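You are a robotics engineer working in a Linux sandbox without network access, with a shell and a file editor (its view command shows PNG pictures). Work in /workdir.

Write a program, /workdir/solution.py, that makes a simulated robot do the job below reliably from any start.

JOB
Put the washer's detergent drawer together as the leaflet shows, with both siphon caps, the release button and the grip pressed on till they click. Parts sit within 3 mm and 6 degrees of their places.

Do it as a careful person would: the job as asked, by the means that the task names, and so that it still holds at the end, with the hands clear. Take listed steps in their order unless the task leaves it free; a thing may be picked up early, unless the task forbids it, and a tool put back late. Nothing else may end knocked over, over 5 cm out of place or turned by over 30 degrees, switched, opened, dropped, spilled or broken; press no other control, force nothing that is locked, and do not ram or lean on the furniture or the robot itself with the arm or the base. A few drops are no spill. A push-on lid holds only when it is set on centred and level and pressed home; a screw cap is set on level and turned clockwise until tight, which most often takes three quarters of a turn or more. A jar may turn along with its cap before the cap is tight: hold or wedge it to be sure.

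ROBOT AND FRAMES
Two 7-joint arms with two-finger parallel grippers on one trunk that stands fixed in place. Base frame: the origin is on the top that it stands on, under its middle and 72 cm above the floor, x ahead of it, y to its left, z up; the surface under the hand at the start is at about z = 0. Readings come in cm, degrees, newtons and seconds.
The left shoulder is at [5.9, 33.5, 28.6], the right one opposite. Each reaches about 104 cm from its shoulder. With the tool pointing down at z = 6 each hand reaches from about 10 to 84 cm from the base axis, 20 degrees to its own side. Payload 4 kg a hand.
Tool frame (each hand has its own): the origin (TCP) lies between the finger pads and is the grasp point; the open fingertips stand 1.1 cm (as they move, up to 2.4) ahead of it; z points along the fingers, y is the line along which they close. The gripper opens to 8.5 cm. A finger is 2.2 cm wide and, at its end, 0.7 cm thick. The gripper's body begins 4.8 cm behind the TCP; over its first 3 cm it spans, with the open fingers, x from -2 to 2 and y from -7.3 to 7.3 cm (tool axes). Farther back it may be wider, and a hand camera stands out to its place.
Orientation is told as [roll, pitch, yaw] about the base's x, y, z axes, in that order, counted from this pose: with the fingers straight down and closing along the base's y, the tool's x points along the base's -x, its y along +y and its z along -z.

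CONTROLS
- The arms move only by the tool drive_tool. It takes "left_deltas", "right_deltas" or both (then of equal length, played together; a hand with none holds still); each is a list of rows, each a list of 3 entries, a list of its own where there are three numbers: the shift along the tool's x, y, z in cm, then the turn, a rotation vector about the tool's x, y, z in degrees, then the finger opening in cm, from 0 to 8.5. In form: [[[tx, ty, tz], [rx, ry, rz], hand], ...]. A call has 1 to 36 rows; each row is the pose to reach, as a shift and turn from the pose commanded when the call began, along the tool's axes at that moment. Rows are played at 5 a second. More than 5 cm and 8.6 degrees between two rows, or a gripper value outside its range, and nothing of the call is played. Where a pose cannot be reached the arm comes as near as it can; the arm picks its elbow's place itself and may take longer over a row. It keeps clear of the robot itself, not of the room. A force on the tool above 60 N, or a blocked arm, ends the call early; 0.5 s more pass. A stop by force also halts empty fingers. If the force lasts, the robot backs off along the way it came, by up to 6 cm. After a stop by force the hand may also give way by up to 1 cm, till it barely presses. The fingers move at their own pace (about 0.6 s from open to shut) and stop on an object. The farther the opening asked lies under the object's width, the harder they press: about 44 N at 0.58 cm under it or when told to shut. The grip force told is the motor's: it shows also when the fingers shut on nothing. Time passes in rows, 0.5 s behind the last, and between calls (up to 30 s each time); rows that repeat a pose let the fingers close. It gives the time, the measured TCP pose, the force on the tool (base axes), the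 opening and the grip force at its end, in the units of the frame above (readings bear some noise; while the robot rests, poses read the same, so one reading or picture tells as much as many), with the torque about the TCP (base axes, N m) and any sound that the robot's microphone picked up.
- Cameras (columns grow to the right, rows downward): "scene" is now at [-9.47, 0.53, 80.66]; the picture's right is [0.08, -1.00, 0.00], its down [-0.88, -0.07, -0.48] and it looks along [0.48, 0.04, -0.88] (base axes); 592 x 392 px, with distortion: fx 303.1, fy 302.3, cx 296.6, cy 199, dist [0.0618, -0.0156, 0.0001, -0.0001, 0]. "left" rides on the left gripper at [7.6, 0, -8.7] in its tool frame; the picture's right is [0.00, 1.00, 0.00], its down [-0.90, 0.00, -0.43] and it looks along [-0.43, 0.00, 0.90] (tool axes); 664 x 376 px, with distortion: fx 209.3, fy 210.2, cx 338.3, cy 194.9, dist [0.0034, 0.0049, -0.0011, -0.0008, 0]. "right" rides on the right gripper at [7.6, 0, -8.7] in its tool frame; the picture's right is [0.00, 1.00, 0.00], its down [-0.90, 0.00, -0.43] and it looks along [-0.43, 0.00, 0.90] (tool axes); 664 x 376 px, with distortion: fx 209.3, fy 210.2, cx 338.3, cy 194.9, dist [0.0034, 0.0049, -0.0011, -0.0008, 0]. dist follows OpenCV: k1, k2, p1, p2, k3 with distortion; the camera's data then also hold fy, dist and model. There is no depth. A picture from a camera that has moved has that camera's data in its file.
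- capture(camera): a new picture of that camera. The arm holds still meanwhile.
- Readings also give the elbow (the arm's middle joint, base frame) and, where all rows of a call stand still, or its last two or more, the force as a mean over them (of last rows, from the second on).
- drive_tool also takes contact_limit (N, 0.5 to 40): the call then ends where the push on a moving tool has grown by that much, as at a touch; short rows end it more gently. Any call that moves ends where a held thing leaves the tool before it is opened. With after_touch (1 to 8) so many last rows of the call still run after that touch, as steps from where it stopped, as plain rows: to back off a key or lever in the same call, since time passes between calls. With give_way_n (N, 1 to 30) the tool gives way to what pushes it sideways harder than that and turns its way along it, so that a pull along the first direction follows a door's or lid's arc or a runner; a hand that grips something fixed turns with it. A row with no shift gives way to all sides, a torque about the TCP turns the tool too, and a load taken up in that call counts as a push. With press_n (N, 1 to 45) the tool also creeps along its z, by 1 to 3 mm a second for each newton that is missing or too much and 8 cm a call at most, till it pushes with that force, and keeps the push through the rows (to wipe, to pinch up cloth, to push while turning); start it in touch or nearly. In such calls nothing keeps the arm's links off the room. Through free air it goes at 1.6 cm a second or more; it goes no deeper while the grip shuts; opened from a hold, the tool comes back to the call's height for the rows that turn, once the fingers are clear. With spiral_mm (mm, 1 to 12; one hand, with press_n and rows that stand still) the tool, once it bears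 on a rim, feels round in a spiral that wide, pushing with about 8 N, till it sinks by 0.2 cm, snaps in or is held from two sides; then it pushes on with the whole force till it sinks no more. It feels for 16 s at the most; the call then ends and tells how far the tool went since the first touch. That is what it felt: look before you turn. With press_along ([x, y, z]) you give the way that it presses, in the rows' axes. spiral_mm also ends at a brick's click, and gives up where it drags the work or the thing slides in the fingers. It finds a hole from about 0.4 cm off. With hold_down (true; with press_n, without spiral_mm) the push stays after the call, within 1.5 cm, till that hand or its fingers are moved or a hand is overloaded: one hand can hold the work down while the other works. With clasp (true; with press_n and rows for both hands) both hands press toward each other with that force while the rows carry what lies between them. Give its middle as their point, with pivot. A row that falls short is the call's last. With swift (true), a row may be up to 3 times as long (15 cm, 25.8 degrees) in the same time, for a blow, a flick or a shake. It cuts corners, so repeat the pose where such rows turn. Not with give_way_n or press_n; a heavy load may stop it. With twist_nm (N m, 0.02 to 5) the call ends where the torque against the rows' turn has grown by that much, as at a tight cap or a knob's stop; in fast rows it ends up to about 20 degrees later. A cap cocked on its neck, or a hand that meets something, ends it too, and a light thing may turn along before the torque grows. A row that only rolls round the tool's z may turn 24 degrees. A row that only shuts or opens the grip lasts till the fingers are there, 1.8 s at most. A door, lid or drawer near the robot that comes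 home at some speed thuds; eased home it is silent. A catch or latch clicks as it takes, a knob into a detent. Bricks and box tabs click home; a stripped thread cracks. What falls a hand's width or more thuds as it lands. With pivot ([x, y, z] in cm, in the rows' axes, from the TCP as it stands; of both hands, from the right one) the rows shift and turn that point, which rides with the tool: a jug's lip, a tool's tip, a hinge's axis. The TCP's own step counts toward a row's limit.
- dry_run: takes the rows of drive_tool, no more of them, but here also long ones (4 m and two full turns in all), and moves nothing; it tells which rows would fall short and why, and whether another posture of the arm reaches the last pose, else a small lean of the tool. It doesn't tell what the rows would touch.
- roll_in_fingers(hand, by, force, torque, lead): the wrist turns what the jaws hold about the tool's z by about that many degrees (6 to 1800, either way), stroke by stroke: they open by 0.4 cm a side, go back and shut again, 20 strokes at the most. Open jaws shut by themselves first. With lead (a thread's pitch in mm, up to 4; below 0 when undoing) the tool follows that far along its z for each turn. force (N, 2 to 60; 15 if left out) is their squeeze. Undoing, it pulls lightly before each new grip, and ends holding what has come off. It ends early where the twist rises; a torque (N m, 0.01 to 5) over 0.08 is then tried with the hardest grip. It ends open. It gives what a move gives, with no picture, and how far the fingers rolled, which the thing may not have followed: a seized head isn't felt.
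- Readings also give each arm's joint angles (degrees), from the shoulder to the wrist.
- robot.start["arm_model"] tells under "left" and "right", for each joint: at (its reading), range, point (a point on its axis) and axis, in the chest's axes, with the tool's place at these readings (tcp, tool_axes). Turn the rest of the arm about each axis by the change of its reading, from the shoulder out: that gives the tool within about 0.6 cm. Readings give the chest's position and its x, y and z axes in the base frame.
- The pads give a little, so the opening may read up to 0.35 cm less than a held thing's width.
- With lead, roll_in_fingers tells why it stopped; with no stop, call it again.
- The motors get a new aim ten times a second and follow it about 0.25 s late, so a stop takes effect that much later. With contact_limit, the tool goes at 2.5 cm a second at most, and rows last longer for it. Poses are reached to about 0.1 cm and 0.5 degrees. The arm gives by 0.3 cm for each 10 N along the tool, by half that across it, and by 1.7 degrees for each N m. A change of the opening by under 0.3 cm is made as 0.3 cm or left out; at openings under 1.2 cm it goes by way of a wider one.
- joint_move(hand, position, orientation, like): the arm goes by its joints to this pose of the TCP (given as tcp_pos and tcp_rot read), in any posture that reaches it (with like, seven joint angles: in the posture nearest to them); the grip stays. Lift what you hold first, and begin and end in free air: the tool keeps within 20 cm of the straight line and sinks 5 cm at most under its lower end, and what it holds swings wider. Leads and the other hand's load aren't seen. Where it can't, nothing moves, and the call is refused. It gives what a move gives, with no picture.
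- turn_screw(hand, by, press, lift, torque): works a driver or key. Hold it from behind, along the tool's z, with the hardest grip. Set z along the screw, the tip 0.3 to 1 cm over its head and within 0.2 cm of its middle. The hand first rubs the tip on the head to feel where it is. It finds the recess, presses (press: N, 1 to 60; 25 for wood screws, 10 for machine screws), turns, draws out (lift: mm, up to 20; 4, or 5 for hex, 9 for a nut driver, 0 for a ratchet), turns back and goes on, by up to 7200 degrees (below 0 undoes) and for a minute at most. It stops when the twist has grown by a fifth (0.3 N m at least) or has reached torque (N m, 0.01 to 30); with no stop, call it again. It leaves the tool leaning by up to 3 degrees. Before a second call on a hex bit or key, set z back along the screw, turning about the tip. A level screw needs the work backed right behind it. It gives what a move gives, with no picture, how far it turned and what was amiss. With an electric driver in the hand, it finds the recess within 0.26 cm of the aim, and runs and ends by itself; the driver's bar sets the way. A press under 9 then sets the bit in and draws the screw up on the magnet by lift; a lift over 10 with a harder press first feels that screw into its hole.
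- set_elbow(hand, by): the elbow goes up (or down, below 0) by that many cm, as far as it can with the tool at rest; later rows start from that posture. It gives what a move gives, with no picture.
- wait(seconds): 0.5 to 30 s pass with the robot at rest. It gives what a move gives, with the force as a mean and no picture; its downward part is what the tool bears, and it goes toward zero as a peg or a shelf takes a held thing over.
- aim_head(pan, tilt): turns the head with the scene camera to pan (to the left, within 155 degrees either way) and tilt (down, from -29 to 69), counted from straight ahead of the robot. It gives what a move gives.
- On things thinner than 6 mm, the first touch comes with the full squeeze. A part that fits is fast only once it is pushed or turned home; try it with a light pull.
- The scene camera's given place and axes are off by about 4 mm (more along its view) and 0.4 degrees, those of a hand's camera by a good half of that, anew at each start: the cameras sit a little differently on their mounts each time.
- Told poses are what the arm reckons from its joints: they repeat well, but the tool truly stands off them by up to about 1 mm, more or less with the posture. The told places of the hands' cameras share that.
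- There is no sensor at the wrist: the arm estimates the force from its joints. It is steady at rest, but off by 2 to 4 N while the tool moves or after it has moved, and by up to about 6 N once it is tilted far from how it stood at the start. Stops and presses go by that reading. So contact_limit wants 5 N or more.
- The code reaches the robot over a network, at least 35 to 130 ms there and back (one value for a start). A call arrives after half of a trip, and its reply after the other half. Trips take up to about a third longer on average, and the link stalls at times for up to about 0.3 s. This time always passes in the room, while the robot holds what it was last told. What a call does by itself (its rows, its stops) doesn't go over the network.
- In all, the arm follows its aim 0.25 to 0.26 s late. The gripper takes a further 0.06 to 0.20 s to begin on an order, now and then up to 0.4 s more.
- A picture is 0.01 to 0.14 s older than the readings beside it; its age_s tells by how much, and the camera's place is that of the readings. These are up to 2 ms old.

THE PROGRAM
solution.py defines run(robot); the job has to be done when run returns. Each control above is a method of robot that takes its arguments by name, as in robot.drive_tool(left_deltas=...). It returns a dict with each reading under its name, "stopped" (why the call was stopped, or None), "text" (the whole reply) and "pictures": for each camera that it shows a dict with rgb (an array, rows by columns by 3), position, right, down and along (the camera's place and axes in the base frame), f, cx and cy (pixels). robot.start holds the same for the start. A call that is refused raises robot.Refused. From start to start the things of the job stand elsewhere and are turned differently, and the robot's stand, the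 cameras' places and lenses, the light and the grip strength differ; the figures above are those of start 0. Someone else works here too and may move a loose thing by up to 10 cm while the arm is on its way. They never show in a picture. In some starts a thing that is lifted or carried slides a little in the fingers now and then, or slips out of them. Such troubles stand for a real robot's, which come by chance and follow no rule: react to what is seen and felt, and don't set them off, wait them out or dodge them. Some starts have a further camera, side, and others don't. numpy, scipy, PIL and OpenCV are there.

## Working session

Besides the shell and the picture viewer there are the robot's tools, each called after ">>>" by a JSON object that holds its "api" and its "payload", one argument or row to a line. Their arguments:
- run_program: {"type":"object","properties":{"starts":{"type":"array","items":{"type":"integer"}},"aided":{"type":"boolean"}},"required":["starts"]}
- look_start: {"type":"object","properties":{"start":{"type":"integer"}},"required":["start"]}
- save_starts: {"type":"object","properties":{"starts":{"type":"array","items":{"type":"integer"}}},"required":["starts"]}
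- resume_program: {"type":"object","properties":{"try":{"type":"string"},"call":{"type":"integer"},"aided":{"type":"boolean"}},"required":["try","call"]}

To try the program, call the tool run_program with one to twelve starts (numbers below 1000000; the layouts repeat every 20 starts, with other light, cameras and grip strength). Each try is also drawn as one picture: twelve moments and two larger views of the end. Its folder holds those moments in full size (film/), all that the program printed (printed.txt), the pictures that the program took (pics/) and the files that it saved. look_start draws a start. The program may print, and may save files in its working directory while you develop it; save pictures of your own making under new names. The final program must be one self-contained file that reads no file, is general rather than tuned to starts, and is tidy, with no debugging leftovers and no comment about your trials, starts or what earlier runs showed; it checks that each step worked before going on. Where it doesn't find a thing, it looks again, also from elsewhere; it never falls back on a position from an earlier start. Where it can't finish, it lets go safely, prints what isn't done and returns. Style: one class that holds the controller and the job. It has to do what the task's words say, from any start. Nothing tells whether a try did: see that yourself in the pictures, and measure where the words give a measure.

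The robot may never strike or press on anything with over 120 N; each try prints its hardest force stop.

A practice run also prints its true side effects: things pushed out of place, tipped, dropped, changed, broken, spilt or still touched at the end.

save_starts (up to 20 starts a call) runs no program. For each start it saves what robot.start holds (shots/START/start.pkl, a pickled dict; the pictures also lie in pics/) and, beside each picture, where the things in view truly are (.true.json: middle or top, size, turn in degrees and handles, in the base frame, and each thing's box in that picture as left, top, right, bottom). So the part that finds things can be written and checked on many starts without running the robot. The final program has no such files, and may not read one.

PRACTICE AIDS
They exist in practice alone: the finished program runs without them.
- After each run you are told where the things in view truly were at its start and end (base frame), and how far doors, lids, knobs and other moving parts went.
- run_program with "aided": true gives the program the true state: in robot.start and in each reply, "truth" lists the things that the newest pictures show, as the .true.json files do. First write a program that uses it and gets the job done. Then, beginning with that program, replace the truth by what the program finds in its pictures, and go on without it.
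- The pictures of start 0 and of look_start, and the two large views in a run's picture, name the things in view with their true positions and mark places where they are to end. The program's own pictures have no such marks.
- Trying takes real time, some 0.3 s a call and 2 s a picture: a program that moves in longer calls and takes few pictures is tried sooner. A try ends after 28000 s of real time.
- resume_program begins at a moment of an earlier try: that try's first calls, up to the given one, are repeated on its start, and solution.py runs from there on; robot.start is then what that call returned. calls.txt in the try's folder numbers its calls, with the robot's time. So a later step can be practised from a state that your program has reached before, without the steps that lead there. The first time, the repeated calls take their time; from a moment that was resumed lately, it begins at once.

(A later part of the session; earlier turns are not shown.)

>>> {"api": "run_program", "payload": {
  "starts": [56]
}}

```text
start 56: the program ran to its end; ended at 437 s after 308 calls; force stops 0; side effects: none; picture: runs/014_start56/film.png
truly, at the start (base frame, cm): softener insert middle [40.7, 30.5, 3.7], turned -90.0 degrees; bleach insert middle [40.7, 13.0, 3.7], turned -90.0 degrees; prewash insert middle [40.7, -16.5, 4.0], turned -90.0 degrees; liquid gate middle [30.5, -14.0, 4.2], turned -90.0 degrees; outlet grid middle [30.5, -20.0, 4.2], turned -90.0 degrees; dispenser front middle [26.3, 33.0, 4.7], turned -90.0 degrees; blue siphon cap middle [41.0, 21.5, 3.3], turned -90.0 degrees; yellow siphon cap middle [41.0, 4.8, 3.3], turned -90.0 degrees; release button middle [21.5, -17.0, 2.5], turned -90.0 degrees; dispenser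 grip middle [36.5, 40.0, 1.8], turned -90.0 degrees; detergent drawer leaflet middle [57.5, 10.0, 13.3], turned -90.0 degrees; dispenser body middle [27.0, 14.0, 3.4], turned -90.0 degrees; blue work board middle [31.5, 10.0, 1.1], turned -90.0 degrees; blue sun tee middle [52.6, -38.2, 3.5], its own corners (two of the hem, then the upper outer ends) [[43.5, -35.9, 0.5], [61.7, -34.0, 0.6], [57.6, -37.5, 0.5], [48.8, -39.4, 0.5]], the middle of its top edge [59.1, -41.2, 1.5], 19% lying open; laundry tray middle [52.5, -37.0, 2.5], turned 180.0 degrees
truly, at the end (base frame, cm): softener insert middle [30.5, 19.9, 4.1], turned -90.0 degrees; bleach insert middle [30.6, 11.9, 4.1], turned -90.0 degrees; prewash insert middle [23.7, 21.5, 4.4], turned -90.0 degrees; liquid gate middle [23.6, 12.9, 4.6], turned -90.0 degrees; outlet grid middle [23.6, 6.0, 4.6], turned -90.0 degrees; dispenser front middle [27.1, 25.7, 4.9], turned -90.0 degrees; blue siphon cap middle [30.5, 19.9, 5.7], turned -90.0 degrees; yellow siphon cap middle [30.6, 11.9, 5.7], turned -88.0 degrees; release button middle [30.5, 5.4, 5.5], turned -90.0 degrees; dispenser grip middle [27.1, 26.3, 8.5], turned -89.0 degrees; dispenser body middle [27.1, 13.9, 3.4], turned -90.0 degrees; blue work board middle [31.5, 10.0, 1.1], turned -90.0 degrees; detergent drawer leaflet middle [57.5, 10.0, 13.3], turned -90.0 degrees; folded orange tee middle [53.5, 56.5, 4.0], turned -89.0 degrees; blue sun tee middle [52.6, -38.2, 3.5], its own corners (two of the hem, then the upper outer ends) [[43.5, -35.9, 0.5], [61.7, -34.0, 0.6], [57.6, -37.5, 0.5], [48.8, -39.4, 0.5]], the middle of its top edge [59.1, -41.2, 1.5], 19% lying open; folded yellow tee middle [54.5, 56.9, 1.9], turned -91.0 degrees
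The drawer is put together.
cpu 45 pecks {}
```

```bash
cd /workdir && cat > dev/stats.py <<'E'
"""margins over the notes of a batch: python3 dev/stats.py 014"""
import glob,re,sys,numpy as np
T={}
for f in sorted(glob.glob(f'/workdir/runs/{sys.argv[1]}*/notes.txt')):
    seen={}
    for l in open(f):
        m=re.search(r' (held|check|locate) (\D+) (?:(\d) )?([\d.]+) (?:\[(.*?)\]|None)(?: body ([\d.]+))?',l)
        if 'RAISED' in l and 'put_on' in l: print(f.split('/')[-2],l.strip()[:110])
        if not m: continue
        kind=m[1]+(m[3] or ''); T.setdefault(m[2],{}).setdefault(kind,[]).append(float(m[4]))
        if m[6]: T[m[2]].setdefault('body',[]).append(float(m[6]))
        if m[1]=='held':
            v=[float(x) for x in m[5].split()]
            if abs(v[2])>.35 or abs(v[4])>4 or abs(v[0])>.3 and m[2]!='grip': seen[m[2][:6]]=(v[0],v[2],v[4],v[5])
        if m[1]=='check':
            v=np.array([float(x) for x in m[5].split()]); T[m[2]].setdefault('-err',[]).append(-np.linalg.norm(v[:3]))
    if seen: print(f.split('/')[-2],'slides',seen)
for n,d in T.items(): print('%-10s'%n[:10],' '.join('%s %.2f'%(k,min(v)) for k,v in d.items()))
E
python3 dev/stats.py 014; python3 dev/stats.py 013 | grep slides
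```

```text
body       locate3 0.69
front      locate3 0.63 locate1 0.50 held 0.68 body 0.58 check 0.59 -err -0.05
softener i locate3 0.74 locate1 0.83 held 0.71 body 0.60 check 0.64 -err -0.10
grip       locate3 0.53 locate1 0.74 held 0.69 body 0.60 check 0.80 -err -0.02
bleach ins locate3 0.75 locate1 0.92 held 0.76 body 0.62 check 0.56 -err -0.03
prewash in locate3 0.86 locate1 0.96 held 0.70 body 0.53 check 0.52 -err -0.07
liquid gat locate3 0.53 locate1 0.55 held 0.71 body 0.57 check 0.54 -err -0.05
outlet gri locate3 0.37 locate1 0.54 held 0.70 body 0.58 check 0.39 -err -0.03
blue sipho locate3 0.54 locate1 0.49 held 0.45 body 0.65 check 0.37 -err -0.01
yellow sip locate3 0.71 locate1 0.61 held 0.53 body 0.64 check 0.48 -err -0.01
release bu locate3 0.71 locate1 0.60 held 0.41 body 0.61 check 0.50 -err -0.05
013_start54 slides {'prewas': (0.44, 1.18, -5.14, 0.0)}
```

>>> {"api": "run_program", "payload": {
  "starts": [57,58,59,61,62,63,64,65,66,67,80,88]
}}

```text
start 57: the program ran to its end; ended at 451 s after 324 calls; force stops 0; side effects: none; picture: runs/015_start57/film.png
truly, at the start (base frame, cm): softener insert middle [40.7, 30.5, 3.7], turned -90.0 degrees; bleach insert middle [40.7, 13.0, 3.7], turned -90.0 degrees; prewash insert middle [40.7, -16.5, 4.0], turned -90.0 degrees; liquid gate middle [30.5, -14.0, 4.2], turned -90.0 degrees; outlet grid middle [30.5, -20.0, 4.2], turned -90.0 degrees; dispenser front middle [26.3, 33.0, 4.7], turned -90.0 degrees; blue siphon cap middle [41.0, 21.5, 3.3], turned -90.0 degrees; yellow siphon cap middle [41.0, 4.8, 3.3], turned -90.0 degrees; release button middle [21.5, -17.0, 2.5], turned -90.0 degrees; dispenser grip middle [36.5, 40.0, 1.8], turned -90.0 degrees; blue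 sun tee middle [52.7, -38.1, 3.5], its own corners (two of the hem, then the upper outer ends) [[43.5, -35.9, 0.5], [61.7, -34.0, 0.6], [57.6, -37.5, 0.5], [48.8, -39.3, 0.5]], the middle of its top edge [59.1, -41.1, 1.5], 19% lying open; laundry tray middle [52.5, -37.0, 2.5], turned -180.0 degrees; detergent drawer leaflet middle [57.5, 10.0, 13.3], turned -90.0 degrees; dispenser body middle [27.0, 14.0, 3.4], turned -90.0 degrees; blue work board middle [31.5, 10.0, 1.1], turned -90.0 degrees; folded orange tee middle [53.5, 56.6, 4.0], turned -89.0 degrees
truly, at the end (base frame, cm): softener insert middle [30.3, 19.7, 4.1], turned -92.0 degrees; bleach insert middle [30.0, 11.7, 4.1], turned -92.0 degrees; prewash insert middle [23.5, 21.6, 4.4], turned -92.0 degrees; liquid gate middle [23.1, 13.0, 4.6], turned -92.0 degrees; outlet grid middle [22.9, 6.1, 4.6], turned -92.0 degrees; dispenser front middle [26.3, 33.0, 4.7], turned -90.0 degrees; blue siphon cap middle [30.3, 19.7, 5.7], turned -92.0 degrees; yellow siphon cap middle [30.0, 11.7, 5.7], turned -91.0 degrees; release button middle [29.8, 5.3, 5.6], turned -102.0 degrees; dispenser grip middle [36.5, 40.0, 1.8], turned -90.0 degrees; dispenser body middle [26.6, 14.0, 3.4], turned -92.0 degrees; blue work board middle [31.5, 10.0, 1.1], turned -90.0 degrees; detergent drawer leaflet middle [57.5, 10.0, 13.3], turned -90.0 degrees; blue sun tee middle [52.7, -38.1, 3.5], its own corners (two of the hem, then the upper outer ends) [[43.5, -35.9, 0.5], [61.7, -34.0, 0.6], [57.6, -37.5, 0.5], [48.8, -39.3, 0.5]], the middle of its top edge [59.1, -41.1, 1.5], 19% lying open; laundry tray middle [52.5, -37.0, 2.5], turned -180.0 degrees
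Trouble: the liquid gate is not in the fingers.
Trouble: the release button did not click.
Trouble: the release button did not click.
Trouble: the release button did not click.
Trouble: the release button did not click.
Not done, as the release button could not be put on. Not put on: front, grip.
cpu 43 pecks {'blue': 1, 'rele': 4}

start 58: the program ran to its end; ended at 436 s after 308 calls; force stops 0; side effects: none; picture: runs/015_start58/film.png
truly, at the start (base frame, cm): softener insert middle [40.7, 30.5, 3.7], turned -90.0 degrees; bleach insert middle [40.7, 13.0, 3.7], turned -90.0 degrees; prewash insert middle [40.7, -16.5, 4.0], turned -90.0 degrees; liquid gate middle [30.5, -14.0, 4.2], turned -90.0 degrees; outlet grid middle [30.5, -20.0, 4.2], turned -90.0 degrees; dispenser front middle [26.3, 33.0, 4.7], turned -90.0 degrees; blue siphon cap middle [41.0, 21.5, 3.3], turned -90.0 degrees; yellow siphon cap middle [41.0, 4.8, 3.3], turned -90.0 degrees; release button middle [21.5, -17.0, 2.5], turned -90.0 degrees; dispenser grip middle [36.5, 40.0, 1.8], turned -90.0 degrees; detergent drawer leaflet middle [57.5, 10.0, 13.3], turned -90.0 degrees; dispenser body middle [27.0, 14.0, 3.4], turned -90.0 degrees; blue work board middle [31.5, 10.0, 1.1], turned -90.0 degrees; folded orange tee middle [53.5, 56.5, 4.0], turned -89.0 degrees; folded yellow tee middle [54.5, 56.9, 1.9], turned -91.0 degrees; blue sun tee middle [52.6, -38.2, 3.5], its own corners (two of the hem, then the upper outer ends) [[43.5, -35.9, 0.5], [61.7, -34.0, 0.6], [57.6, -37.5, 0.5], [48.8, -39.4, 0.5]], the middle of its top edge [59.1, -41.2, 1.5], 19% lying open
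truly, at the end (base frame, cm): softener insert middle [30.5, 19.9, 4.1], turned -90.0 degrees; bleach insert middle [30.5, 11.9, 4.1], turned -90.0 degrees; prewash insert middle [23.7, 21.5, 4.4], turned -90.0 degrees; liquid gate middle [23.7, 13.0, 4.6], turned -90.0 degrees; outlet grid middle [23.7, 6.0, 4.6], turned -90.0 degrees; dispenser front middle [27.1, 25.8, 4.9], turned -90.0 degrees; blue siphon cap middle [30.5, 19.9, 5.7], turned -89.0 degrees; yellow siphon cap middle [30.5, 11.9, 5.7], turned -90.0 degrees; release button middle [30.5, 5.5, 5.5], turned -90.0 degrees; dispenser grip middle [27.1, 26.4, 8.5], turned -90.0 degrees; dispenser body middle [27.1, 14.0, 3.4], turned -90.0 degrees; blue work board middle [31.5, 10.0, 1.1], turned -90.0 degrees; detergent drawer leaflet middle [57.5, 10.0, 13.3], turned -90.0 degrees; folded orange tee middle [53.5, 56.5, 4.0], turned -89.0 degrees; blue sun tee middle [52.6, -38.2, 3.5], its own corners (two of the hem, then the upper outer ends) [[43.5, -35.9, 0.5], [61.7, -34.0, 0.6], [57.6, -37.5, 0.5], [48.8, -39.4, 0.5]], the middle of its top edge [59.1, -41.2, 1.5], 19% lying open; folded yellow tee middle [54.5, 56.9, 1.9], turned -91.0 degrees
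The drawer is put together.
cpu 45 pecks {}

start 59: the program ran to its end; ended at 452 s after 314 calls; force stops 0; side effects: none; picture: runs/015_start59/film.png
truly, at the start (base frame, cm): softener insert middle [40.7, 30.5, 3.7], turned -90.0 degrees; bleach insert middle [40.7, 13.0, 3.7], turned -90.0 degrees; prewash insert middle [40.7, -16.5, 4.0], turned -90.0 degrees; liquid gate middle [30.5, -14.0, 4.2], turned -90.0 degrees; outlet grid middle [30.5, -20.0, 4.2], turned -90.0 degrees; dispenser front middle [26.3, 33.0, 4.7], turned -90.0 degrees; blue siphon cap middle [41.0, 21.5, 3.3], turned -90.0 degrees; yellow siphon cap middle [41.0, 4.8, 3.3], turned -90.0 degrees; release button middle [21.5, -17.0, 2.5], turned -90.0 degrees; dispenser grip middle [36.5, 40.0, 1.8], turned -90.0 degrees; detergent drawer leaflet middle [57.5, 10.0, 13.3], turned -90.0 degrees; dispenser body middle [27.0, 14.0, 3.4], turned -90.0 degrees; blue work board middle [31.5, 10.0, 1.1], turned -90.0 degrees; blue sun tee middle [52.6, -38.2, 3.5], its own corners (two of the hem, then the upper outer ends) [[43.5, -35.9, 0.5], [61.7, -34.0, 0.6], [57.6, -37.5, 0.5], [48.8, -39.4, 0.5]], the middle of its top edge [59.1, -41.2, 1.5], 19% lying open; laundry tray middle [52.5, -37.0, 2.5], turned 180.0 degrees
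truly, at the end (base frame, cm): softener insert middle [30.5, 19.8, 4.1], turned -90.0 degrees; bleach insert middle [30.5, 11.9, 4.1], turned -90.0 degrees; prewash insert middle [23.6, 21.5, 4.4], turned -90.0 degrees; liquid gate middle [23.6, 12.9, 4.6], turned -90.0 degrees; outlet grid middle [23.7, 6.0, 4.6], turned -90.0 degrees; dispenser front middle [27.1, 25.7, 4.9], turned -90.0 degrees; blue siphon cap middle [30.5, 19.8, 5.7], turned -90.0 degrees; yellow siphon cap middle [30.5, 11.9, 5.7], turned -89.0 degrees; release button middle [30.5, 5.5, 5.5], turned -91.0 degrees; dispenser grip middle [27.1, 26.3, 8.5], turned -89.0 degrees; dispenser body middle [27.1, 14.0, 3.4], turned -90.0 degrees; blue work board middle [31.5, 10.0, 1.1], turned -90.0 degrees; detergent drawer leaflet middle [57.5, 10.0, 13.3], turned -90.0 degrees; folded orange tee middle [53.5, 56.5, 4.0], turned -89.0 degrees; blue sun tee middle [52.6, -38.2, 3.5], its own corners (two of the hem, then the upper outer ends) [[43.5, -35.9, 0.5], [61.7, -34.0, 0.6], [57.6, -37.5, 0.5], [48.8, -39.4, 0.5]], the middle of its top edge [59.1, -41.2, 1.5], 19% lying open; folded yellow tee middle [54.5, 56.9, 1.9], turned -91.0 degrees
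The drawer is put together.
cpu 47 pecks {'grip': 1}

start 61: the program ran to its end; ended at 444 s after 327 calls; force stops 0; side effects: none; picture: runs/015_start61/film.png
truly, at the start (base frame, cm): softener insert middle [40.7, 30.5, 3.7], turned -90.0 degrees; bleach insert middle [40.7, 13.0, 3.7], turned -90.0 degrees; prewash insert middle [40.7, -16.5, 4.0], turned -90.0 degrees; liquid gate middle [30.5, -14.0, 4.2], turned -90.0 degrees; outlet grid middle [30.5, -20.0, 4.2], turned -90.0 degrees; dispenser front middle [26.3, 33.0, 4.7], turned -90.0 degrees; blue siphon cap middle [41.0, 21.5, 3.3], turned -90.0 degrees; yellow siphon cap middle [41.0, 4.8, 3.3], turned -90.0 degrees; release button middle [21.5, -17.0, 2.5], turned -90.0 degrees; dispenser grip middle [36.5, 40.0, 1.8], turned -90.0 degrees; detergent drawer leaflet middle [57.4, 13.8, 13.3], turned -90.0 degrees; dispenser body middle [27.0, 14.0, 3.4], turned -90.0 degrees; blue work board middle [31.5, 10.0, 1.1], turned -90.0 degrees
truly, at the end (base frame, cm): softener insert middle [30.5, 19.8, 4.1], turned -90.0 degrees; bleach insert middle [30.5, 11.8, 4.1], turned -90.0 degrees; prewash insert middle [23.7, 21.5, 4.4], turned -90.0 degrees; liquid gate middle [23.7, 12.9, 4.6], turned -90.0 degrees; outlet grid middle [23.7, 5.9, 4.6], turned -90.0 degrees; dispenser front middle [27.1, 25.7, 4.9], turned -90.0 degrees; blue siphon cap middle [30.5, 19.8, 5.7], turned -91.0 degrees; yellow siphon cap middle [30.5, 11.8, 5.7], turned -89.0 degrees; release button middle [30.5, 5.5, 5.5], turned -91.0 degrees; dispenser grip middle [27.1, 26.3, 8.5], turned -89.0 degrees; dispenser body middle [27.1, 14.0, 3.4], turned -90.0 degrees; blue work board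 middle [31.5, 10.0, 1.1], turned -90.0 degrees; detergent drawer leaflet middle [57.4, 13.8, 13.3], turned -90.0 degrees; folded orange tee middle [53.5, 56.5, 4.0], turned -89.0 degrees; blue sun tee middle [52.6, -38.2, 3.5], its own corners (two of the hem, then the upper outer ends) [[43.5, -35.9, 0.5], [61.7, -34.0, 0.6], [57.6, -37.5, 0.5], [48.8, -39.4, 0.5]], the middle of its top edge [59.1, -41.2, 1.5], 19% lying open; folded yellow tee middle [54.5, 56.9, 1.9], turned -91.0 degrees
The drawer is put together.
cpu 45 pecks {'blue': 1, 'yell': 1, 'grip': 1}

start 62: the program ran to its end; ended at 472 s after 327 calls; force stops 0; side effects: none; picture: runs/015_start62/film.png
truly, at the start (base frame, cm): softener insert middle [40.7, 30.5, 3.7], turned -90.0 degrees; bleach insert middle [40.7, 13.0, 3.7], turned -90.0 degrees; prewash insert middle [40.7, -16.5, 4.0], turned -90.0 degrees; liquid gate middle [30.5, -14.0, 4.2], turned -90.0 degrees; outlet grid middle [30.5, -20.0, 4.2], turned -90.0 degrees; dispenser front middle [26.3, 33.0, 4.7], turned -90.0 degrees; blue siphon cap middle [41.0, 21.5, 3.3], turned -90.0 degrees; yellow siphon cap middle [41.0, 4.8, 3.3], turned -90.0 degrees; release button middle [21.5, -17.0, 2.5], turned -90.0 degrees; dispenser grip middle [36.5, 40.0, 1.8], turned -90.0 degrees; dispenser body middle [27.0, 14.0, 3.4], turned -90.0 degrees; detergent drawer leaflet middle [57.8, 6.8, 13.3], turned -89.0 degrees; blue work board middle [31.5, 10.0, 1.1], turned -90.0 degrees; blue sun tee middle [52.7, -38.1, 3.5], its own corners (two of the hem, then the upper outer ends) [[43.5, -35.9, 0.5], [61.7, -34.0, 0.6], [57.6, -37.5, 0.5], [48.8, -39.3, 0.5]], the middle of its top edge [59.1,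 -41.1, 1.5], 19% lying open; laundry tray middle [52.5, -37.0, 2.5], turned -180.0 degrees
truly, at the end (base frame, cm): softener insert middle [30.5, 19.8, 4.1], turned -90.0 degrees; bleach insert middle [30.5, 12.0, 4.1], turned -90.0 degrees; prewash insert middle [23.7, 21.5, 4.4], turned -90.0 degrees; liquid gate middle [23.6, 13.0, 4.6], turned -90.0 degrees; outlet grid middle [23.7, 6.0, 4.6], turned -90.0 degrees; dispenser front middle [27.1, 25.8, 4.9], turned -90.0 degrees; blue siphon cap middle [30.5, 19.8, 5.7], turned -90.0 degrees; yellow siphon cap middle [30.5, 12.0, 5.7], turned -88.0 degrees; release button middle [30.5, 5.5, 5.5], turned -90.0 degrees; dispenser grip middle [27.1, 26.4, 8.5], turned -90.0 degrees; dispenser body middle [27.1, 14.0, 3.4], turned -90.0 degrees; blue work board middle [31.5, 10.0, 1.1], turned -90.0 degrees; detergent drawer leaflet middle [57.8, 6.8, 13.3], turned -89.0 degrees; folded orange tee middle [53.5, 56.6, 4.0], turned -89.0 degrees; blue sun tee middle [52.7, -38.1, 3.5], its own corners (two of the hem, then the upper outer ends) [[43.5, -35.9, 0.5], [61.7, -34.0, 0.6], [57.6, -37.5, 0.5], [48.8, -39.3, 0.5]], the middle of its top edge [59.1, -41.1, 1.5], 19% lying open; folded yellow tee middle [54.5, 57.0, 1.9], turned -91.0 degrees
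The drawer is put together.
cpu 46 pecks {'grip': 3}

start 63: the program ran to its end; ended at 403 s after 291 calls; force stops 0; side effects: none; picture: runs/015_start63/film.png
truly, at the start (base frame, cm): softener insert middle [40.7, 30.5, 3.7], turned -90.0 degrees; bleach insert middle [40.7, 13.0, 3.7], turned -90.0 degrees; prewash insert middle [40.7, -16.5, 4.0], turned -90.0 degrees; liquid gate middle [30.5, -14.0, 4.2], turned -90.0 degrees; outlet grid middle [30.5, -20.0, 4.2], turned -90.0 degrees; dispenser front middle [26.3, 33.0, 4.7], turned -90.0 degrees; blue siphon cap middle [41.0, 21.5, 3.3], turned -90.0 degrees; yellow siphon cap middle [41.0, 4.8, 3.3], turned -90.0 degrees; release button middle [21.5, -17.0, 2.5], turned -90.0 degrees; dispenser grip middle [36.5, 40.0, 1.8], turned -90.0 degrees; detergent drawer leaflet middle [57.6, 17.1, 13.3], turned -91.0 degrees; dispenser body middle [27.0, 14.0, 3.4], turned -90.0 degrees; blue sun tee middle [52.7, -38.1, 3.5], its own corners (two of the hem, then the upper outer ends) [[43.5, -35.9, 0.5], [61.7, -34.0, 0.6], [57.6, -37.5, 0.5], [48.8, -39.3, 0.5]], the middle of its top edge [59.1, -41.1, 1.5], 19% lying open; blue work board middle [31.5, 10.0, 1.1], turned -90.0 degrees; laundry tray middle [52.5, -37.0, 2.5], turned -180.0 degrees
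truly, at the end (base frame, cm): softener insert middle [30.5, 19.9, 4.1], turned -90.0 degrees; bleach insert middle [30.5, 11.9, 4.1], turned -90.0 degrees; prewash insert middle [23.7, 21.5, 4.4], turned -90.0 degrees; liquid gate middle [27.0, -2.2, 1.1], turned 49.0 degrees; outlet grid middle [30.5, -20.0, 4.2], turned -90.0 degrees; dispenser front middle [26.3, 33.0, 4.7], turned -90.0 degrees; blue siphon cap middle [30.5, 19.9, 5.7], turned -88.0 degrees; yellow siphon cap middle [30.5, 11.9, 5.7], turned -89.0 degrees; release button middle [21.5, -17.0, 2.5], turned -90.0 degrees; dispenser grip middle [36.5, 40.0, 1.8], turned -90.0 degrees; folded orange tee middle [53.5, 56.6, 4.0], turned -89.0 degrees; folded yellow tee middle [54.5, 57.0, 1.9], turned -91.0 degrees; teal work board middle [54.0, 57.0, 0.5], turned -90.0 degrees; dispenser body middle [27.1, 14.0, 3.4], turned -90.0 degrees; detergent drawer leaflet middle [57.6, 17.1, 13.3], turned -91.0 degrees; blue work board middle [31.5, 10.0, 1.1], turned -90.0 degrees
Trouble: the liquid gate is not in the fingers.
Trouble: the liquid gate can't be measured.
Trouble: the liquid gate was not found.
Trouble: the liquid gate was not found.
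Not done, as the liquid gate could not be put on. Not put on: liquid gate, outlet grid, release button, front, grip.
cpu 46 pecks {'blue': 1}

start 64: the program ran to its end; ended at 439 s after 301 calls; force stops 0; side effects: none; picture: runs/015_start64/film.png
truly, at the start (base frame, cm): softener insert middle [40.7, 30.5, 3.7], turned -90.0 degrees; bleach insert middle [40.7, 13.0, 3.7], turned -90.0 degrees; prewash insert middle [40.7, -16.5, 4.0], turned -90.0 degrees; liquid gate middle [30.5, -14.0, 4.2], turned -90.0 degrees; outlet grid middle [30.5, -20.0, 4.2], turned -90.0 degrees; dispenser front middle [26.3, 33.0, 4.7], turned -90.0 degrees; blue siphon cap middle [41.0, 21.5, 3.3], turned -90.0 degrees; yellow siphon cap middle [41.0, 4.8, 3.3], turned -90.0 degrees; release button middle [21.5, -17.0, 2.5], turned -90.0 degrees; dispenser grip middle [36.5, 40.0, 1.8], turned -90.0 degrees; detergent drawer leaflet middle [57.5, 5.3, 13.3], turned -90.0 degrees; blue sun tee middle [52.6, -38.2, 3.5], its own corners (two of the hem, then the upper outer ends) [[43.5, -35.9, 0.5], [61.7, -34.0, 0.6], [57.6, -37.5, 0.5], [48.8, -39.4, 0.5]], the middle of its top edge [59.1, -41.2, 1.5], 19% lying open; dispenser body middle [27.0, 14.0, 3.4], turned -90.0 degrees; laundry tray middle [52.5, -37.0, 2.5], turned 180.0 degrees; blue work board middle [31.5, 10.0, 1.1], turned -90.0 degrees
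truly, at the end (base frame, cm): softener insert middle [30.6, 20.1, 4.1], turned -89.0 degrees; bleach insert middle [30.6, 12.1, 4.1], turned -89.0 degrees; prewash insert middle [23.7, 21.7, 4.4], turned -89.0 degrees; liquid gate middle [23.7, 13.0, 4.6], turned -89.0 degrees; outlet grid middle [23.8, 6.1, 4.6], turned -90.0 degrees; dispenser front middle [26.3, 33.0, 4.7], turned -90.0 degrees; blue siphon cap middle [30.6, 20.1, 5.7], turned -89.0 degrees; yellow siphon cap middle [30.6, 12.1, 5.7], turned -89.0 degrees; release button middle [32.5, 6.4, 3.3], turned -100.0 degrees; dispenser grip middle [36.5, 40.0, 1.8], turned -90.0 degrees; dispenser body middle [27.2, 14.1, 3.4], turned -89.0 degrees; blue work board middle [31.5, 10.0, 1.1], turned -90.0 degrees; detergent drawer leaflet middle [57.5, 5.3, 13.3], turned -90.0 degrees; blue sun tee middle [52.6, -38.2, 3.5], its own corners (two of the hem, then the upper outer ends) [[43.5, -35.9, 0.5], [61.7, -34.0, 0.6], [57.6, -37.5, 0.5], [48.8, -39.4, 0.5]], the middle of its top edge [59.1, -41.2, 1.5], 19% lying open; laundry tray middle [52.5, -37.0, 2.5], turned 180.0 degrees
Trouble: the release button did not click.
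Trouble: the release button did not click.
Trouble: the release button did not click.
Trouble: the release button did not click.
Not done, as the release button could not be put on. Not put on: front, grip.
cpu 40 pecks {'rele': 4}

start 65: the program ran to its end; ended at 495 s after 383 calls; force stops 0; side effects: none; picture: runs/015_start65/film.png
truly, at the start (base frame, cm): softener insert middle [40.7, 30.5, 3.7], turned -90.0 degrees; bleach insert middle [40.7, 13.0, 3.7], turned -90.0 degrees; prewash insert middle [40.7, -16.5, 4.0], turned -90.0 degrees; liquid gate middle [30.5, -14.0, 4.2], turned -90.0 degrees; outlet grid middle [30.5, -20.0, 4.2], turned -90.0 degrees; dispenser front middle [26.3, 33.0, 4.7], turned -90.0 degrees; blue siphon cap middle [41.0, 21.5, 3.3], turned -90.0 degrees; yellow siphon cap middle [41.0, 4.8, 3.3], turned -90.0 degrees; release button middle [21.5, -17.0, 2.5], turned -90.0 degrees; dispenser grip middle [36.5, 40.0, 1.8], turned -90.0 degrees; detergent drawer leaflet middle [58.2, 10.9, 13.3], turned -91.0 degrees; dispenser body middle [27.0, 14.0, 3.4], turned -90.0 degrees; blue work board middle [31.5, 10.0, 1.1], turned -90.0 degrees; blue sun tee middle [52.6, -38.2, 3.5], its own corners (two of the hem, then the upper outer ends) [[43.5, -35.9, 0.5], [61.7, -34.0, 0.6], [57.6, -37.5, 0.5], [48.8, -39.4, 0.5]], the middle of its top edge [59.1, -41.2, 1.5], 19% lying open; laundry tray middle [52.5, -37.0, 2.5], turned 180.0 degrees
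truly, at the end (base frame, cm): softener insert middle [30.5, 19.9, 4.1], turned -90.0 degrees; bleach insert middle [30.6, 11.9, 4.1], turned -90.0 degrees; prewash insert middle [23.7, 21.5, 4.4], turned -90.0 degrees; liquid gate middle [23.7, 13.0, 4.6], turned -90.0 degrees; outlet grid middle [23.8, 6.0, 4.6], turned -90.0 degrees; dispenser front middle [27.1, 25.7, 4.9], turned -90.0 degrees; blue siphon cap middle [30.5, 19.9, 5.7], turned -89.0 degrees; yellow siphon cap middle [30.6, 11.9, 5.7], turned -90.0 degrees; release button middle [30.6, 5.5, 5.5], turned -90.0 degrees; dispenser grip middle [27.1, 26.3, 8.5], turned -89.0 degrees; dispenser body middle [27.1, 14.0, 3.4], turned -90.0 degrees; blue work board middle [31.5, 10.0, 1.1], turned -90.0 degrees; detergent drawer leaflet middle [58.2, 10.9, 13.3], turned -91.0 degrees; folded orange tee middle [53.5, 56.5, 4.0], turned -89.0 degrees; blue sun tee middle [52.6, -38.2, 3.5], its own corners (two of the hem, then the upper outer ends) [[43.5, -35.9, 0.5], [61.7, -34.0, 0.6], [57.6, -37.5, 0.5], [48.8, -39.4, 0.5]], the middle of its top edge [59.1, -41.2, 1.5], 19% lying open; folded yellow tee middle [54.5, 56.9, 1.9], turned -91.0 degrees
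Trouble: the front is not in the fingers.
The drawer is put together.
cpu 55 pecks {'blue': 3, 'yell': 2, 'rele': 3}

start 66: the program ran to its end; ended at 447 s after 308 calls; force stops 0; side effects: none; picture: runs/015_start66/film.png
truly, at the start (base frame, cm): softener insert middle [40.7, 30.5, 3.7], turned -90.0 degrees; bleach insert middle [40.7, 13.0, 3.7], turned -90.0 degrees; prewash insert middle [40.7, -16.5, 4.0], turned -90.0 degrees; liquid gate middle [30.5, -14.0, 4.2], turned -90.0 degrees; outlet grid middle [30.5, -20.0, 4.2], turned -90.0 degrees; dispenser front middle [26.3, 33.0, 4.7], turned -90.0 degrees; blue siphon cap middle [41.0, 21.5, 3.3], turned -90.0 degrees; yellow siphon cap middle [41.0, 4.8, 3.3], turned -90.0 degrees; release button middle [21.5, -17.0, 2.5], turned -90.0 degrees; dispenser grip middle [36.5, 40.0, 1.8], turned -90.0 degrees; detergent drawer leaflet middle [57.4, 11.0, 13.3], turned -90.0 degrees; dispenser body middle [27.0, 14.0, 3.4], turned -90.0 degrees; blue work board middle [31.5, 10.0, 1.1], turned -90.0 degrees; blue sun tee middle [52.7, -38.1, 3.5], its own corners (two of the hem, then the upper outer ends) [[43.5, -35.9, 0.5], [61.7, -34.0, 0.6], [57.6, -37.5, 0.5], [48.8, -39.3, 0.5]], the middle of its top edge [59.1, -41.1, 1.5], 19% lying open; laundry tray middle [52.5, -37.0, 2.5], turned -180.0 degrees; folded orange tee middle [53.5, 56.6, 4.0], turned -89.0 degrees
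truly, at the end (base frame, cm): softener insert middle [30.6, 19.8, 4.1], turned -90.0 degrees; bleach insert middle [30.6, 11.9, 4.1], turned -90.0 degrees; prewash insert middle [23.7, 21.5, 4.4], turned -90.0 degrees; liquid gate middle [23.7, 12.9, 4.6], turned -90.0 degrees; outlet grid middle [23.7, 6.0, 4.6], turned -90.0 degrees; dispenser front middle [27.0, 25.7, 4.9], turned -90.0 degrees; blue siphon cap middle [30.6, 19.8, 5.7], turned -91.0 degrees; yellow siphon cap middle [30.6, 11.9, 5.7], turned -89.0 degrees; release button middle [30.6, 5.4, 5.5], turned -91.0 degrees; dispenser grip middle [27.0, 26.2, 8.6], turned -89.0 degrees; dispenser body middle [27.1, 13.9, 3.4], turned -90.0 degrees; blue work board middle [31.5, 10.0, 1.1], turned -90.0 degrees; detergent drawer leaflet middle [57.4, 11.0, 13.3], turned -90.0 degrees; folded orange tee middle [53.5, 56.6, 4.0], turned -89.0 degrees; blue sun tee middle [52.7, -38.1, 3.5], its own corners (two of the hem, then the upper outer ends) [[43.5, -35.9, 0.5], [61.7, -34.0, 0.6], [57.6, -37.5, 0.5], [48.8, -39.3, 0.5]], the middle of its top edge [59.1, -41.1, 1.5], 19% lying open; folded yellow tee middle [54.5, 57.0, 1.9], turned -91.0 degrees
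The drawer is put together.
cpu 45 pecks {}

start 67: the program ran to its end; ended at 446 s after 303 calls; force stops 0; side effects: none; picture: runs/015_start67/film.png
truly, at the start (base frame, cm): softener insert middle [40.7, 30.5, 3.7], turned -90.0 degrees; bleach insert middle [40.7, 13.0, 3.7], turned -90.0 degrees; prewash insert middle [40.7, -16.5, 4.0], turned -90.0 degrees; liquid gate middle [30.5, -14.0, 4.2], turned -90.0 degrees; outlet grid middle [30.5, -20.0, 4.2], turned -90.0 degrees; dispenser front middle [26.3, 33.0, 4.7], turned -90.0 degrees; blue siphon cap middle [41.0, 21.5, 3.3], turned -90.0 degrees; yellow siphon cap middle [41.0, 4.8, 3.3], turned -90.0 degrees; release button middle [21.5, -17.0, 2.5], turned -90.0 degrees; dispenser grip middle [36.5, 40.0, 1.8], turned -90.0 degrees; detergent drawer leaflet middle [58.3, 10.0, 13.3], turned -90.0 degrees; dispenser body middle [27.0, 14.0, 3.4], turned -90.0 degrees; blue work board middle [31.5, 10.0, 1.1], turned -90.0 degrees; blue sun tee middle [52.6, -38.2, 3.5], its own corners (two of the hem, then the upper outer ends) [[43.5, -35.9, 0.5], [61.7, -34.0, 0.6], [57.6, -37.5, 0.5], [48.8, -39.4, 0.5]], the middle of its top edge [59.1, -41.2, 1.5], 19% lying open; laundry tray middle [52.5, -37.0, 2.5], turned 180.0 degrees
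truly, at the end (base frame, cm): softener insert middle [30.5, 19.9, 4.1], turned -90.0 degrees; bleach insert middle [30.6, 11.9, 4.1], turned -90.0 degrees; prewash insert middle [23.7, 21.5, 4.4], turned -90.0 degrees; liquid gate middle [23.7, 12.9, 4.6], turned -90.0 degrees; outlet grid middle [23.7, 6.0, 4.6], turned -90.0 degrees; dispenser front middle [27.1, 25.8, 4.9], turned -90.0 degrees; blue siphon cap middle [30.5, 19.9, 5.7], turned -90.0 degrees; yellow siphon cap middle [30.6, 11.9, 5.7], turned -91.0 degrees; release button middle [30.5, 5.5, 5.5], turned -91.0 degrees; dispenser grip middle [27.1, 26.4, 8.5], turned -90.0 degrees; dispenser body middle [27.1, 14.0, 3.4], turned -90.0 degrees; blue work board middle [31.5, 10.0, 1.1], turned -90.0 degrees; detergent drawer leaflet middle [58.3, 10.0, 13.3], turned -90.0 degrees; folded orange tee middle [53.5, 56.5, 4.0], turned -89.0 degrees; blue sun tee middle [52.6, -38.2, 3.5], its own corners (two of the hem, then the upper outer ends) [[43.5, -35.9, 0.5], [61.7, -34.0, 0.6], [57.6, -37.5, 0.5], [48.8, -39.4, 0.5]], the middle of its top edge [59.1, -41.2, 1.5], 19% lying open; folded yellow tee middle [54.5, 56.9, 1.9], turned -91.0 degrees
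The drawer is put together.
cpu 45 pecks {}

start 80: the program ran to its end; ended at 428 s after 304 calls; force stops 0; side effects: none; picture: runs/015_start80/film.png
truly, at the start (base frame, cm): softener insert middle [40.7, 30.5, 3.7], turned -90.0 degrees; bleach insert middle [40.7, 13.0, 3.7], turned -90.0 degrees; prewash insert middle [40.7, -16.5, 4.0], turned -90.0 degrees; liquid gate middle [30.5, -14.0, 4.2], turned -90.0 degrees; outlet grid middle [30.5, -20.0, 4.2], turned -90.0 degrees; dispenser front middle [26.3, 33.0, 4.7], turned -90.0 degrees; blue siphon cap middle [41.0, 21.5, 3.3], turned -90.0 degrees; yellow siphon cap middle [41.0, 4.8, 3.3], turned -90.0 degrees; release button middle [21.5, -17.0, 2.5], turned -90.0 degrees; dispenser grip middle [36.5, 40.0, 1.8], turned -90.0 degrees; detergent drawer leaflet middle [57.5, 12.3, 13.3], turned -89.0 degrees; dispenser body middle [27.0, 14.0, 3.4], turned -90.0 degrees; blue work board middle [31.5, 10.0, 1.1], turned -90.0 degrees; folded orange tee middle [53.5, 56.5, 4.0], turned -89.0 degrees; folded yellow tee middle [54.5, 56.9, 1.9], turned -91.0 degrees; blue sun tee middle [52.6, -38.2, 3.5], its own corners (two of the hem, then the upper outer ends) [[43.5, -35.9, 0.5], [61.7, -34.0, 0.6], [57.6, -37.5, 0.5], [48.8, -39.4, 0.5]], the middle of its top edge [59.1, -41.2, 1.5], 19% lying open
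truly, at the end (base frame, cm): softener insert middle [30.6, 19.8, 4.1], turned -90.0 degrees; bleach insert middle [30.5, 11.8, 4.1], turned -90.0 degrees; prewash insert middle [23.7, 21.5, 4.4], turned -90.0 degrees; liquid gate middle [23.6, 12.9, 4.6], turned -90.0 degrees; outlet grid middle [23.7, 6.0, 4.6], turned -90.0 degrees; dispenser front middle [27.1, 25.8, 4.9], turned -90.0 degrees; blue siphon cap middle [30.6, 19.8, 5.7], turned -92.0 degrees; yellow siphon cap middle [30.5, 11.8, 5.7], turned -90.0 degrees; release button middle [30.5, 5.4, 5.5], turned -90.0 degrees; dispenser grip middle [27.1, 26.3, 8.5], turned -90.0 degrees; dispenser body middle [27.1, 14.0, 3.4], turned -90.0 degrees; blue work board middle [31.5, 10.0, 1.1], turned -90.0 degrees; detergent drawer leaflet middle [57.5, 12.3, 13.3], turned -89.0 degrees; folded orange tee middle [53.5, 56.5, 4.0], turned -89.0 degrees; blue sun tee middle [52.6, -38.2, 3.5], its own corners (two of the hem, then the upper outer ends) [[43.5, -35.9, 0.5], [61.7, -34.0, 0.6], [57.6, -37.5, 0.5], [48.8, -39.4, 0.5]], the middle of its top edge [59.1, -41.2, 1.5], 19% lying open; folded yellow tee middle [54.5, 56.9, 1.9], turned -91.0 degrees
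The drawer is put together.
cpu 44 pecks {}

start 88: the program ran to its end; ended at 453 s after 332 calls; force stops 0; side effects: none; picture: runs/015_start88/film.png
truly, at the start (base frame, cm): softener insert middle [40.7, 30.5, 3.7], turned -90.0 degrees; bleach insert middle [40.7, 13.0, 3.7], turned -90.0 degrees; prewash insert middle [40.7, -16.5, 4.0], turned -90.0 degrees; liquid gate middle [30.5, -14.0, 4.2], turned -90.0 degrees; outlet grid middle [30.5, -20.0, 4.2], turned -90.0 degrees; dispenser front middle [26.3, 33.0, 4.7], turned -90.0 degrees; blue siphon cap middle [41.0, 21.5, 3.3], turned -90.0 degrees; yellow siphon cap middle [41.0, 4.8, 3.3], turned -90.0 degrees; release button middle [21.5, -17.0, 2.5], turned -90.0 degrees; dispenser grip middle [36.5, 40.0, 1.8], turned -90.0 degrees; detergent drawer leaflet middle [57.8, 11.4, 13.3], turned -92.0 degrees; dispenser body middle [27.0, 14.0, 3.4], turned -90.0 degrees; blue work board middle [31.5, 10.0, 1.1], turned -90.0 degrees; blue sun tee middle [52.6, -38.2, 3.5], its own corners (two of the hem, then the upper outer ends) [[43.5, -35.9, 0.5], [61.7, -34.0, 0.6], [57.6, -37.5, 0.5], [48.8, -39.4, 0.5]], the middle of its top edge [59.1, -41.2, 1.5], 19% lying open; laundry tray middle [52.5, -37.0, 2.5], turned 180.0 degrees
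truly, at the end (base frame, cm): softener insert middle [30.5, 19.9, 4.1], turned -90.0 degrees; bleach insert middle [30.5, 12.0, 4.1], turned -90.0 degrees; prewash insert middle [23.7, 21.5, 4.4], turned -90.0 degrees; liquid gate middle [23.7, 13.0, 4.6], turned -90.0 degrees; outlet grid middle [23.7, 6.0, 4.6], turned -90.0 degrees; dispenser front middle [27.1, 25.8, 4.9], turned -90.0 degrees; blue siphon cap middle [30.5, 19.9, 5.7], turned -90.0 degrees; yellow siphon cap middle [30.5, 12.0, 5.7], turned -89.0 degrees; release button middle [30.5, 5.5, 5.5], turned -91.0 degrees; dispenser grip middle [27.1, 26.4, 8.5], turned -89.0 degrees; dispenser body middle [27.1, 14.0, 3.4], turned -90.0 degrees; blue work board middle [31.5, 10.0, 1.1], turned -90.0 degrees; detergent drawer leaflet middle [57.8, 11.4, 13.3], turned -92.0 degrees; folded orange tee middle [53.5, 56.5, 4.0], turned -89.0 degrees; blue sun tee middle [52.6, -38.2, 3.5], its own corners (two of the hem, then the upper outer ends) [[43.5, -35.9, 0.5], [61.7, -34.0, 0.6], [57.6, -37.5, 0.5], [48.8, -39.4, 0.5]], the middle of its top edge [59.1, -41.2, 1.5], 19% lying open; folded yellow tee middle [54.5, 56.9, 1.9], turned -91.0 degrees
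The drawer is put together.
cpu 48 pecks {'blue': 3, 'yell': 1}
```

```bash
cd /workdir && python3 dev/stats.py 015; echo; grep -A32 "== done outlet" runs/015_start57/notes.txt | cut -c1-150; echo; grep -A26 "== done outlet" runs/015_start64/notes.txt | cut -c1-150; echo; tail -9 runs/015_start66/notes.txt | cut -c1-150
```

```text
015_start57 271.3 #179 put_on RAISED the liquid gate is not in the fingers
015_start57 405.7 #297 put_on RAISED the release button did not click
015_start57 419.5 #305 put_on RAISED the release button did not click
015_start57 433.1 #313 put_on RAISED the release button did not click
015_start57 446.9 #321 put_on RAISED the release button did not click
015_start57 slides {'liquid': (0.05, 0.39, -0.65, -0.0), 'releas': (-0.27, -0.08, 12.7, -0.0)}
015_start59 slides {'soften': (0.03, 1.31, -0.34, 0.16), 'bleach': (-0.05, 0.42, -0.34, -0.08)}
015_start62 slides {'grip': (0.82, 0.79, -5.7, 0.0)}
015_start63 274.7 #188 put_on RAISED the liquid gate is not in the fingers
015_start63 314.0 #223 put_on RAISED the liquid gate can't be measured
015_start63 358.9 #257 put_on RAISED the liquid gate was not found
015_start63 400.6 #290 put_on RAISED the liquid gate was not found
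015_start64 389.4 #274 put_on RAISED the release button did not click
015_start64 404.2 #282 put_on RAISED the release button did not click
015_start64 419.0 #290 put_on RAISED the release button did not click
015_start64 433.7 #298 put_on RAISED the release button did not click
015_start64 slides {'liquid': (0.05, 1.76, -0.25, -0.0), 'releas': (0.38, 0.31, -29.88, 0.0)}
015_start65 410.0 #313 put_on RAISED the front is not in the fingers
015_start65 slides {'liquid': (0.02, 0.38, -0.87, -0.0)}
015_start80 slides {'outlet': (-0.0, 0.44, -0.23, -0.0)}
body       locate3 0.57
front      locate3 0.46 locate1 0.39 held 0.54 body 0.55 check 0.50 -err -0.09
softener i locate3 0.33 locate1 0.68 held 0.62 body 0.64 check 0.55 -err -0.07
grip       locate3 0.52 locate1 0.33 held 0.45 body 0.55 check 0.71 -err -0.09
bleach ins locate3 0.53 locate1 0.77 held 0.65 body 0.59 check 0.51 -err -0.09
prewash in locate3 0.64 locate1 0.70 held 0.56 body 0.53 check 0.43 -err -0.09
liquid gat locate3 0.18 locate1 0.18 held 0.63 body 0.53 check 0.39 -err -0.05 locate4 0.18
outlet gri locate3 0.35 locate1 0.30 held 0.61 body 0.50 check 0.44 -err -0.09
blue sipho locate3 0.50 locate1 0.33 held 0.26 body 0.62 check 0.30 -err -0.04
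yellow sip locate3 0.59 locate1 0.53 held 0.45 body 0.60 check 0.36 -err -0.08
release bu locate3 0.60 locate1 0.47 held 0.28 body 0.56 check 0.37 -err -0.07

346.8 #240 == done outlet grid
352.2 #244 locate release button 1 0.67 [ 21.51 -16.98   0.9    0.     0.     0.4 ]
356.2 #247 feel False [ 0.01 -0.04 -0.02] 
364.0 #254 held release button 0.41 [ 0.04 -0.   -0.05  0.   -0.59 -0.  ] body 0.66 off [-0.03  0.04  4.96  0.11  0.62  0.1 ]
367.1 #256 feel False [-0.03 -0.01 -0.03] 
367.1 #258 held release button 0.39 [  1.06  -0.    -0.8   -0.   -10.6   -0.  ] body 0.64 off [ 0.37 -0.03  2.88 -0.24  9.98  0.46]
369.9 #260 feel True [ 0.05 -0.05  0.91] 
372.2 #263 feel False [-0.05  0.02  0.01] 
372.2 #265 held release button 0.41 [ 1.07  0.   -0.82  0.   -9.13  0.  ] body 0.61 off [ 0.24  0.01  2.12 -0.03 -1.1  -0.01]
374.9 #267 feel True [ 0.14 -0.02  0.92] 
377.2 #270 feel False [-0.03  0.04 -0.05] 
377.2 #272 held release button 0.38 [ 1.08  0.   -0.88 -0.   -7.87 -0.  ] body 0.64 off [ 0.27  0.03  2.11 -0.06 -1.    0.86]
379.8 #274 feel True [ 0.11 -0.06  0.95] 
382.1 #277 feel False [-0.07  0.04  0.1 ] 
382.1 #279 held release button 0.43 [ 1.07  0.   -0.92 -0.   -7.23 -0.  ] body 0.64 off [ 0.21  0.06  2.23 -0.15 -0.62  0.68]
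384.6 #281 feel True [0.08 0.01 1.11] 
387.1 #284 feel True [-0.06  0.01  0.21] 
387.1 #286 held release button 0.57 [-0.27 -0.   -0.08  0.   12.7  -0.  ] body 0.63 off [  0.05   0.07   1.54   0.32 -19.86   0.55]
390.7 #288 feel False [0.02 0.01 0.02] 
391.9 #289 feel True [ 0.02 -0.01  0.74] 
397.7 #293 feel True [ 0.04 -0.06  0.83] 
405.7 #297 press RAISED the release button did not click
405.7 #297 put_on RAISED the release button did not click
411.4 #301 feel True [ 0.01 -0.02  0.84] 
419.5 #305 press RAISED the release button did not click
419.5 #305 put_on RAISED the release button did not click
425.0 #309 feel True [-0.01  0.02  0.86] 
433.1 #313 press RAISED the release button did not click
433.1 #313 put_on RAISED the release button did not click
438.8 #317 feel True [ 0.04 -0.04  0.89] 
446.9 #321 press RAISED the release button did not click
446.9 #321 put_on RAISED the release button did not click

325.7 #216 == done outlet grid
331.3 #220 locate release button 1 0.55 [ 21.51 -17.05   0.9    0.     0.     0.29]
335.5 #223 feel False [ 0.05 -0.03  0.  ] 
343.8 #230 held release button 0.42 [-0.02 -0.   -0.01  0.   -0.17  0.  ] body 0.65 off [-0.   -0.01  4.96  0.1   0.16  0.16]
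347.2 #232 feel False [ 0.03 -0.01 -0.03] 
347.2 #234 held release button 0.36 [  1.05   0.    -0.77   0.   -11.2    0.  ] body 0.62 off [ 0.39 -0.04  2.9   0.12 11.24 -0.06]
350.2 #236 feel True [ 0.05 -0.03  0.87] 
352.7 #239 feel False [-0.02 -0.01 -0.05] 
352.7 #241 held release button 0.35 [  1.15  -0.    -0.96  -0.   -10.21  -0.  ] body 0.59 off [ 0.33  0.02  2.25  0.09 -0.6   0.83]
355.4 #243 feel True [ 0.13 -0.03  1.11] 
357.8 #246 feel False [-0.03 -0.03  0.07] 
357.8 #248 held release button 0.34 [  0.27  -0.     0.49   0.   -31.11  -0.  ] body 0.59 off [-1.75  0.01  0.82 -0.12 21.31  0.31]
361.6 #250 feel True [-0.05  0.1   0.27] 
364.1 #253 feel False [0.03 0.04 0.02] 
364.1 #255 held release button 0.28 [  0.37  -0.     0.32  -0.   -32.18  -0.  ] body 0.6 off [-0.54 -0.13  2.35 -0.1   1.12 -1.59]
367.0 #257 feel False [ 0.05 -0.05  0.07] 
368.1 #258 feel True [ 0.03 -0.09  1.29] 
370.7 #261 feel False [-0.01  0.07  0.  ] 
370.7 #263 held release button 0.36 [  0.38  -0.     0.31   0.   -29.88   0.  ] body 0.62 off [ 0.13  0.08  2.11  0.15 -2.19  0.02]
373.6 #265 feel False [-0.01 -0.   -0.01] 
374.8 #266 feel True [0.14 0.05 0.94] 
380.8 #270 feel False [-0.02  0.01 -0.05] 
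389.4 #274 press RAISED the release button did not click
389.4 #274 put_on RAISED the release button did not click
395.6 #278 feel False [ 0.   -0.02  0.03] 
404.2 #282 press RAISED the release button did not click
404.2 #282 put_on RAISED the release button did not click

423.2 #290 held grip 0.61 [ 0.44 -0.   -0.22 -0.   -0.27  0.  ] body 0.59 off [ 0.56  0.15  4.07 -0.2   0.2  -0.48]
426.5 #292 feel False [ 0.01  0.07 -0.  ] 
426.5 #294 held grip 0.74 [ 0.45  0.   -0.19  0.   -0.36 -0.  ] body 0.6 off [-0.02  0.05  1.77  0.62 -0.24  0.09]
429.4 #296 feel False [ 0.    0.01 -0.03] 
430.5 #297 feel True [-0.01 -0.01  0.77] 
436.1 #301 feel True [0.12 0.02 0.94] 
439.5 #303 pressed grip
441.5 #306 check grip 0.83 [-0.01 -0.01 -0.    0.13  0.25  0.74]
443.7 #307 == done grip
```

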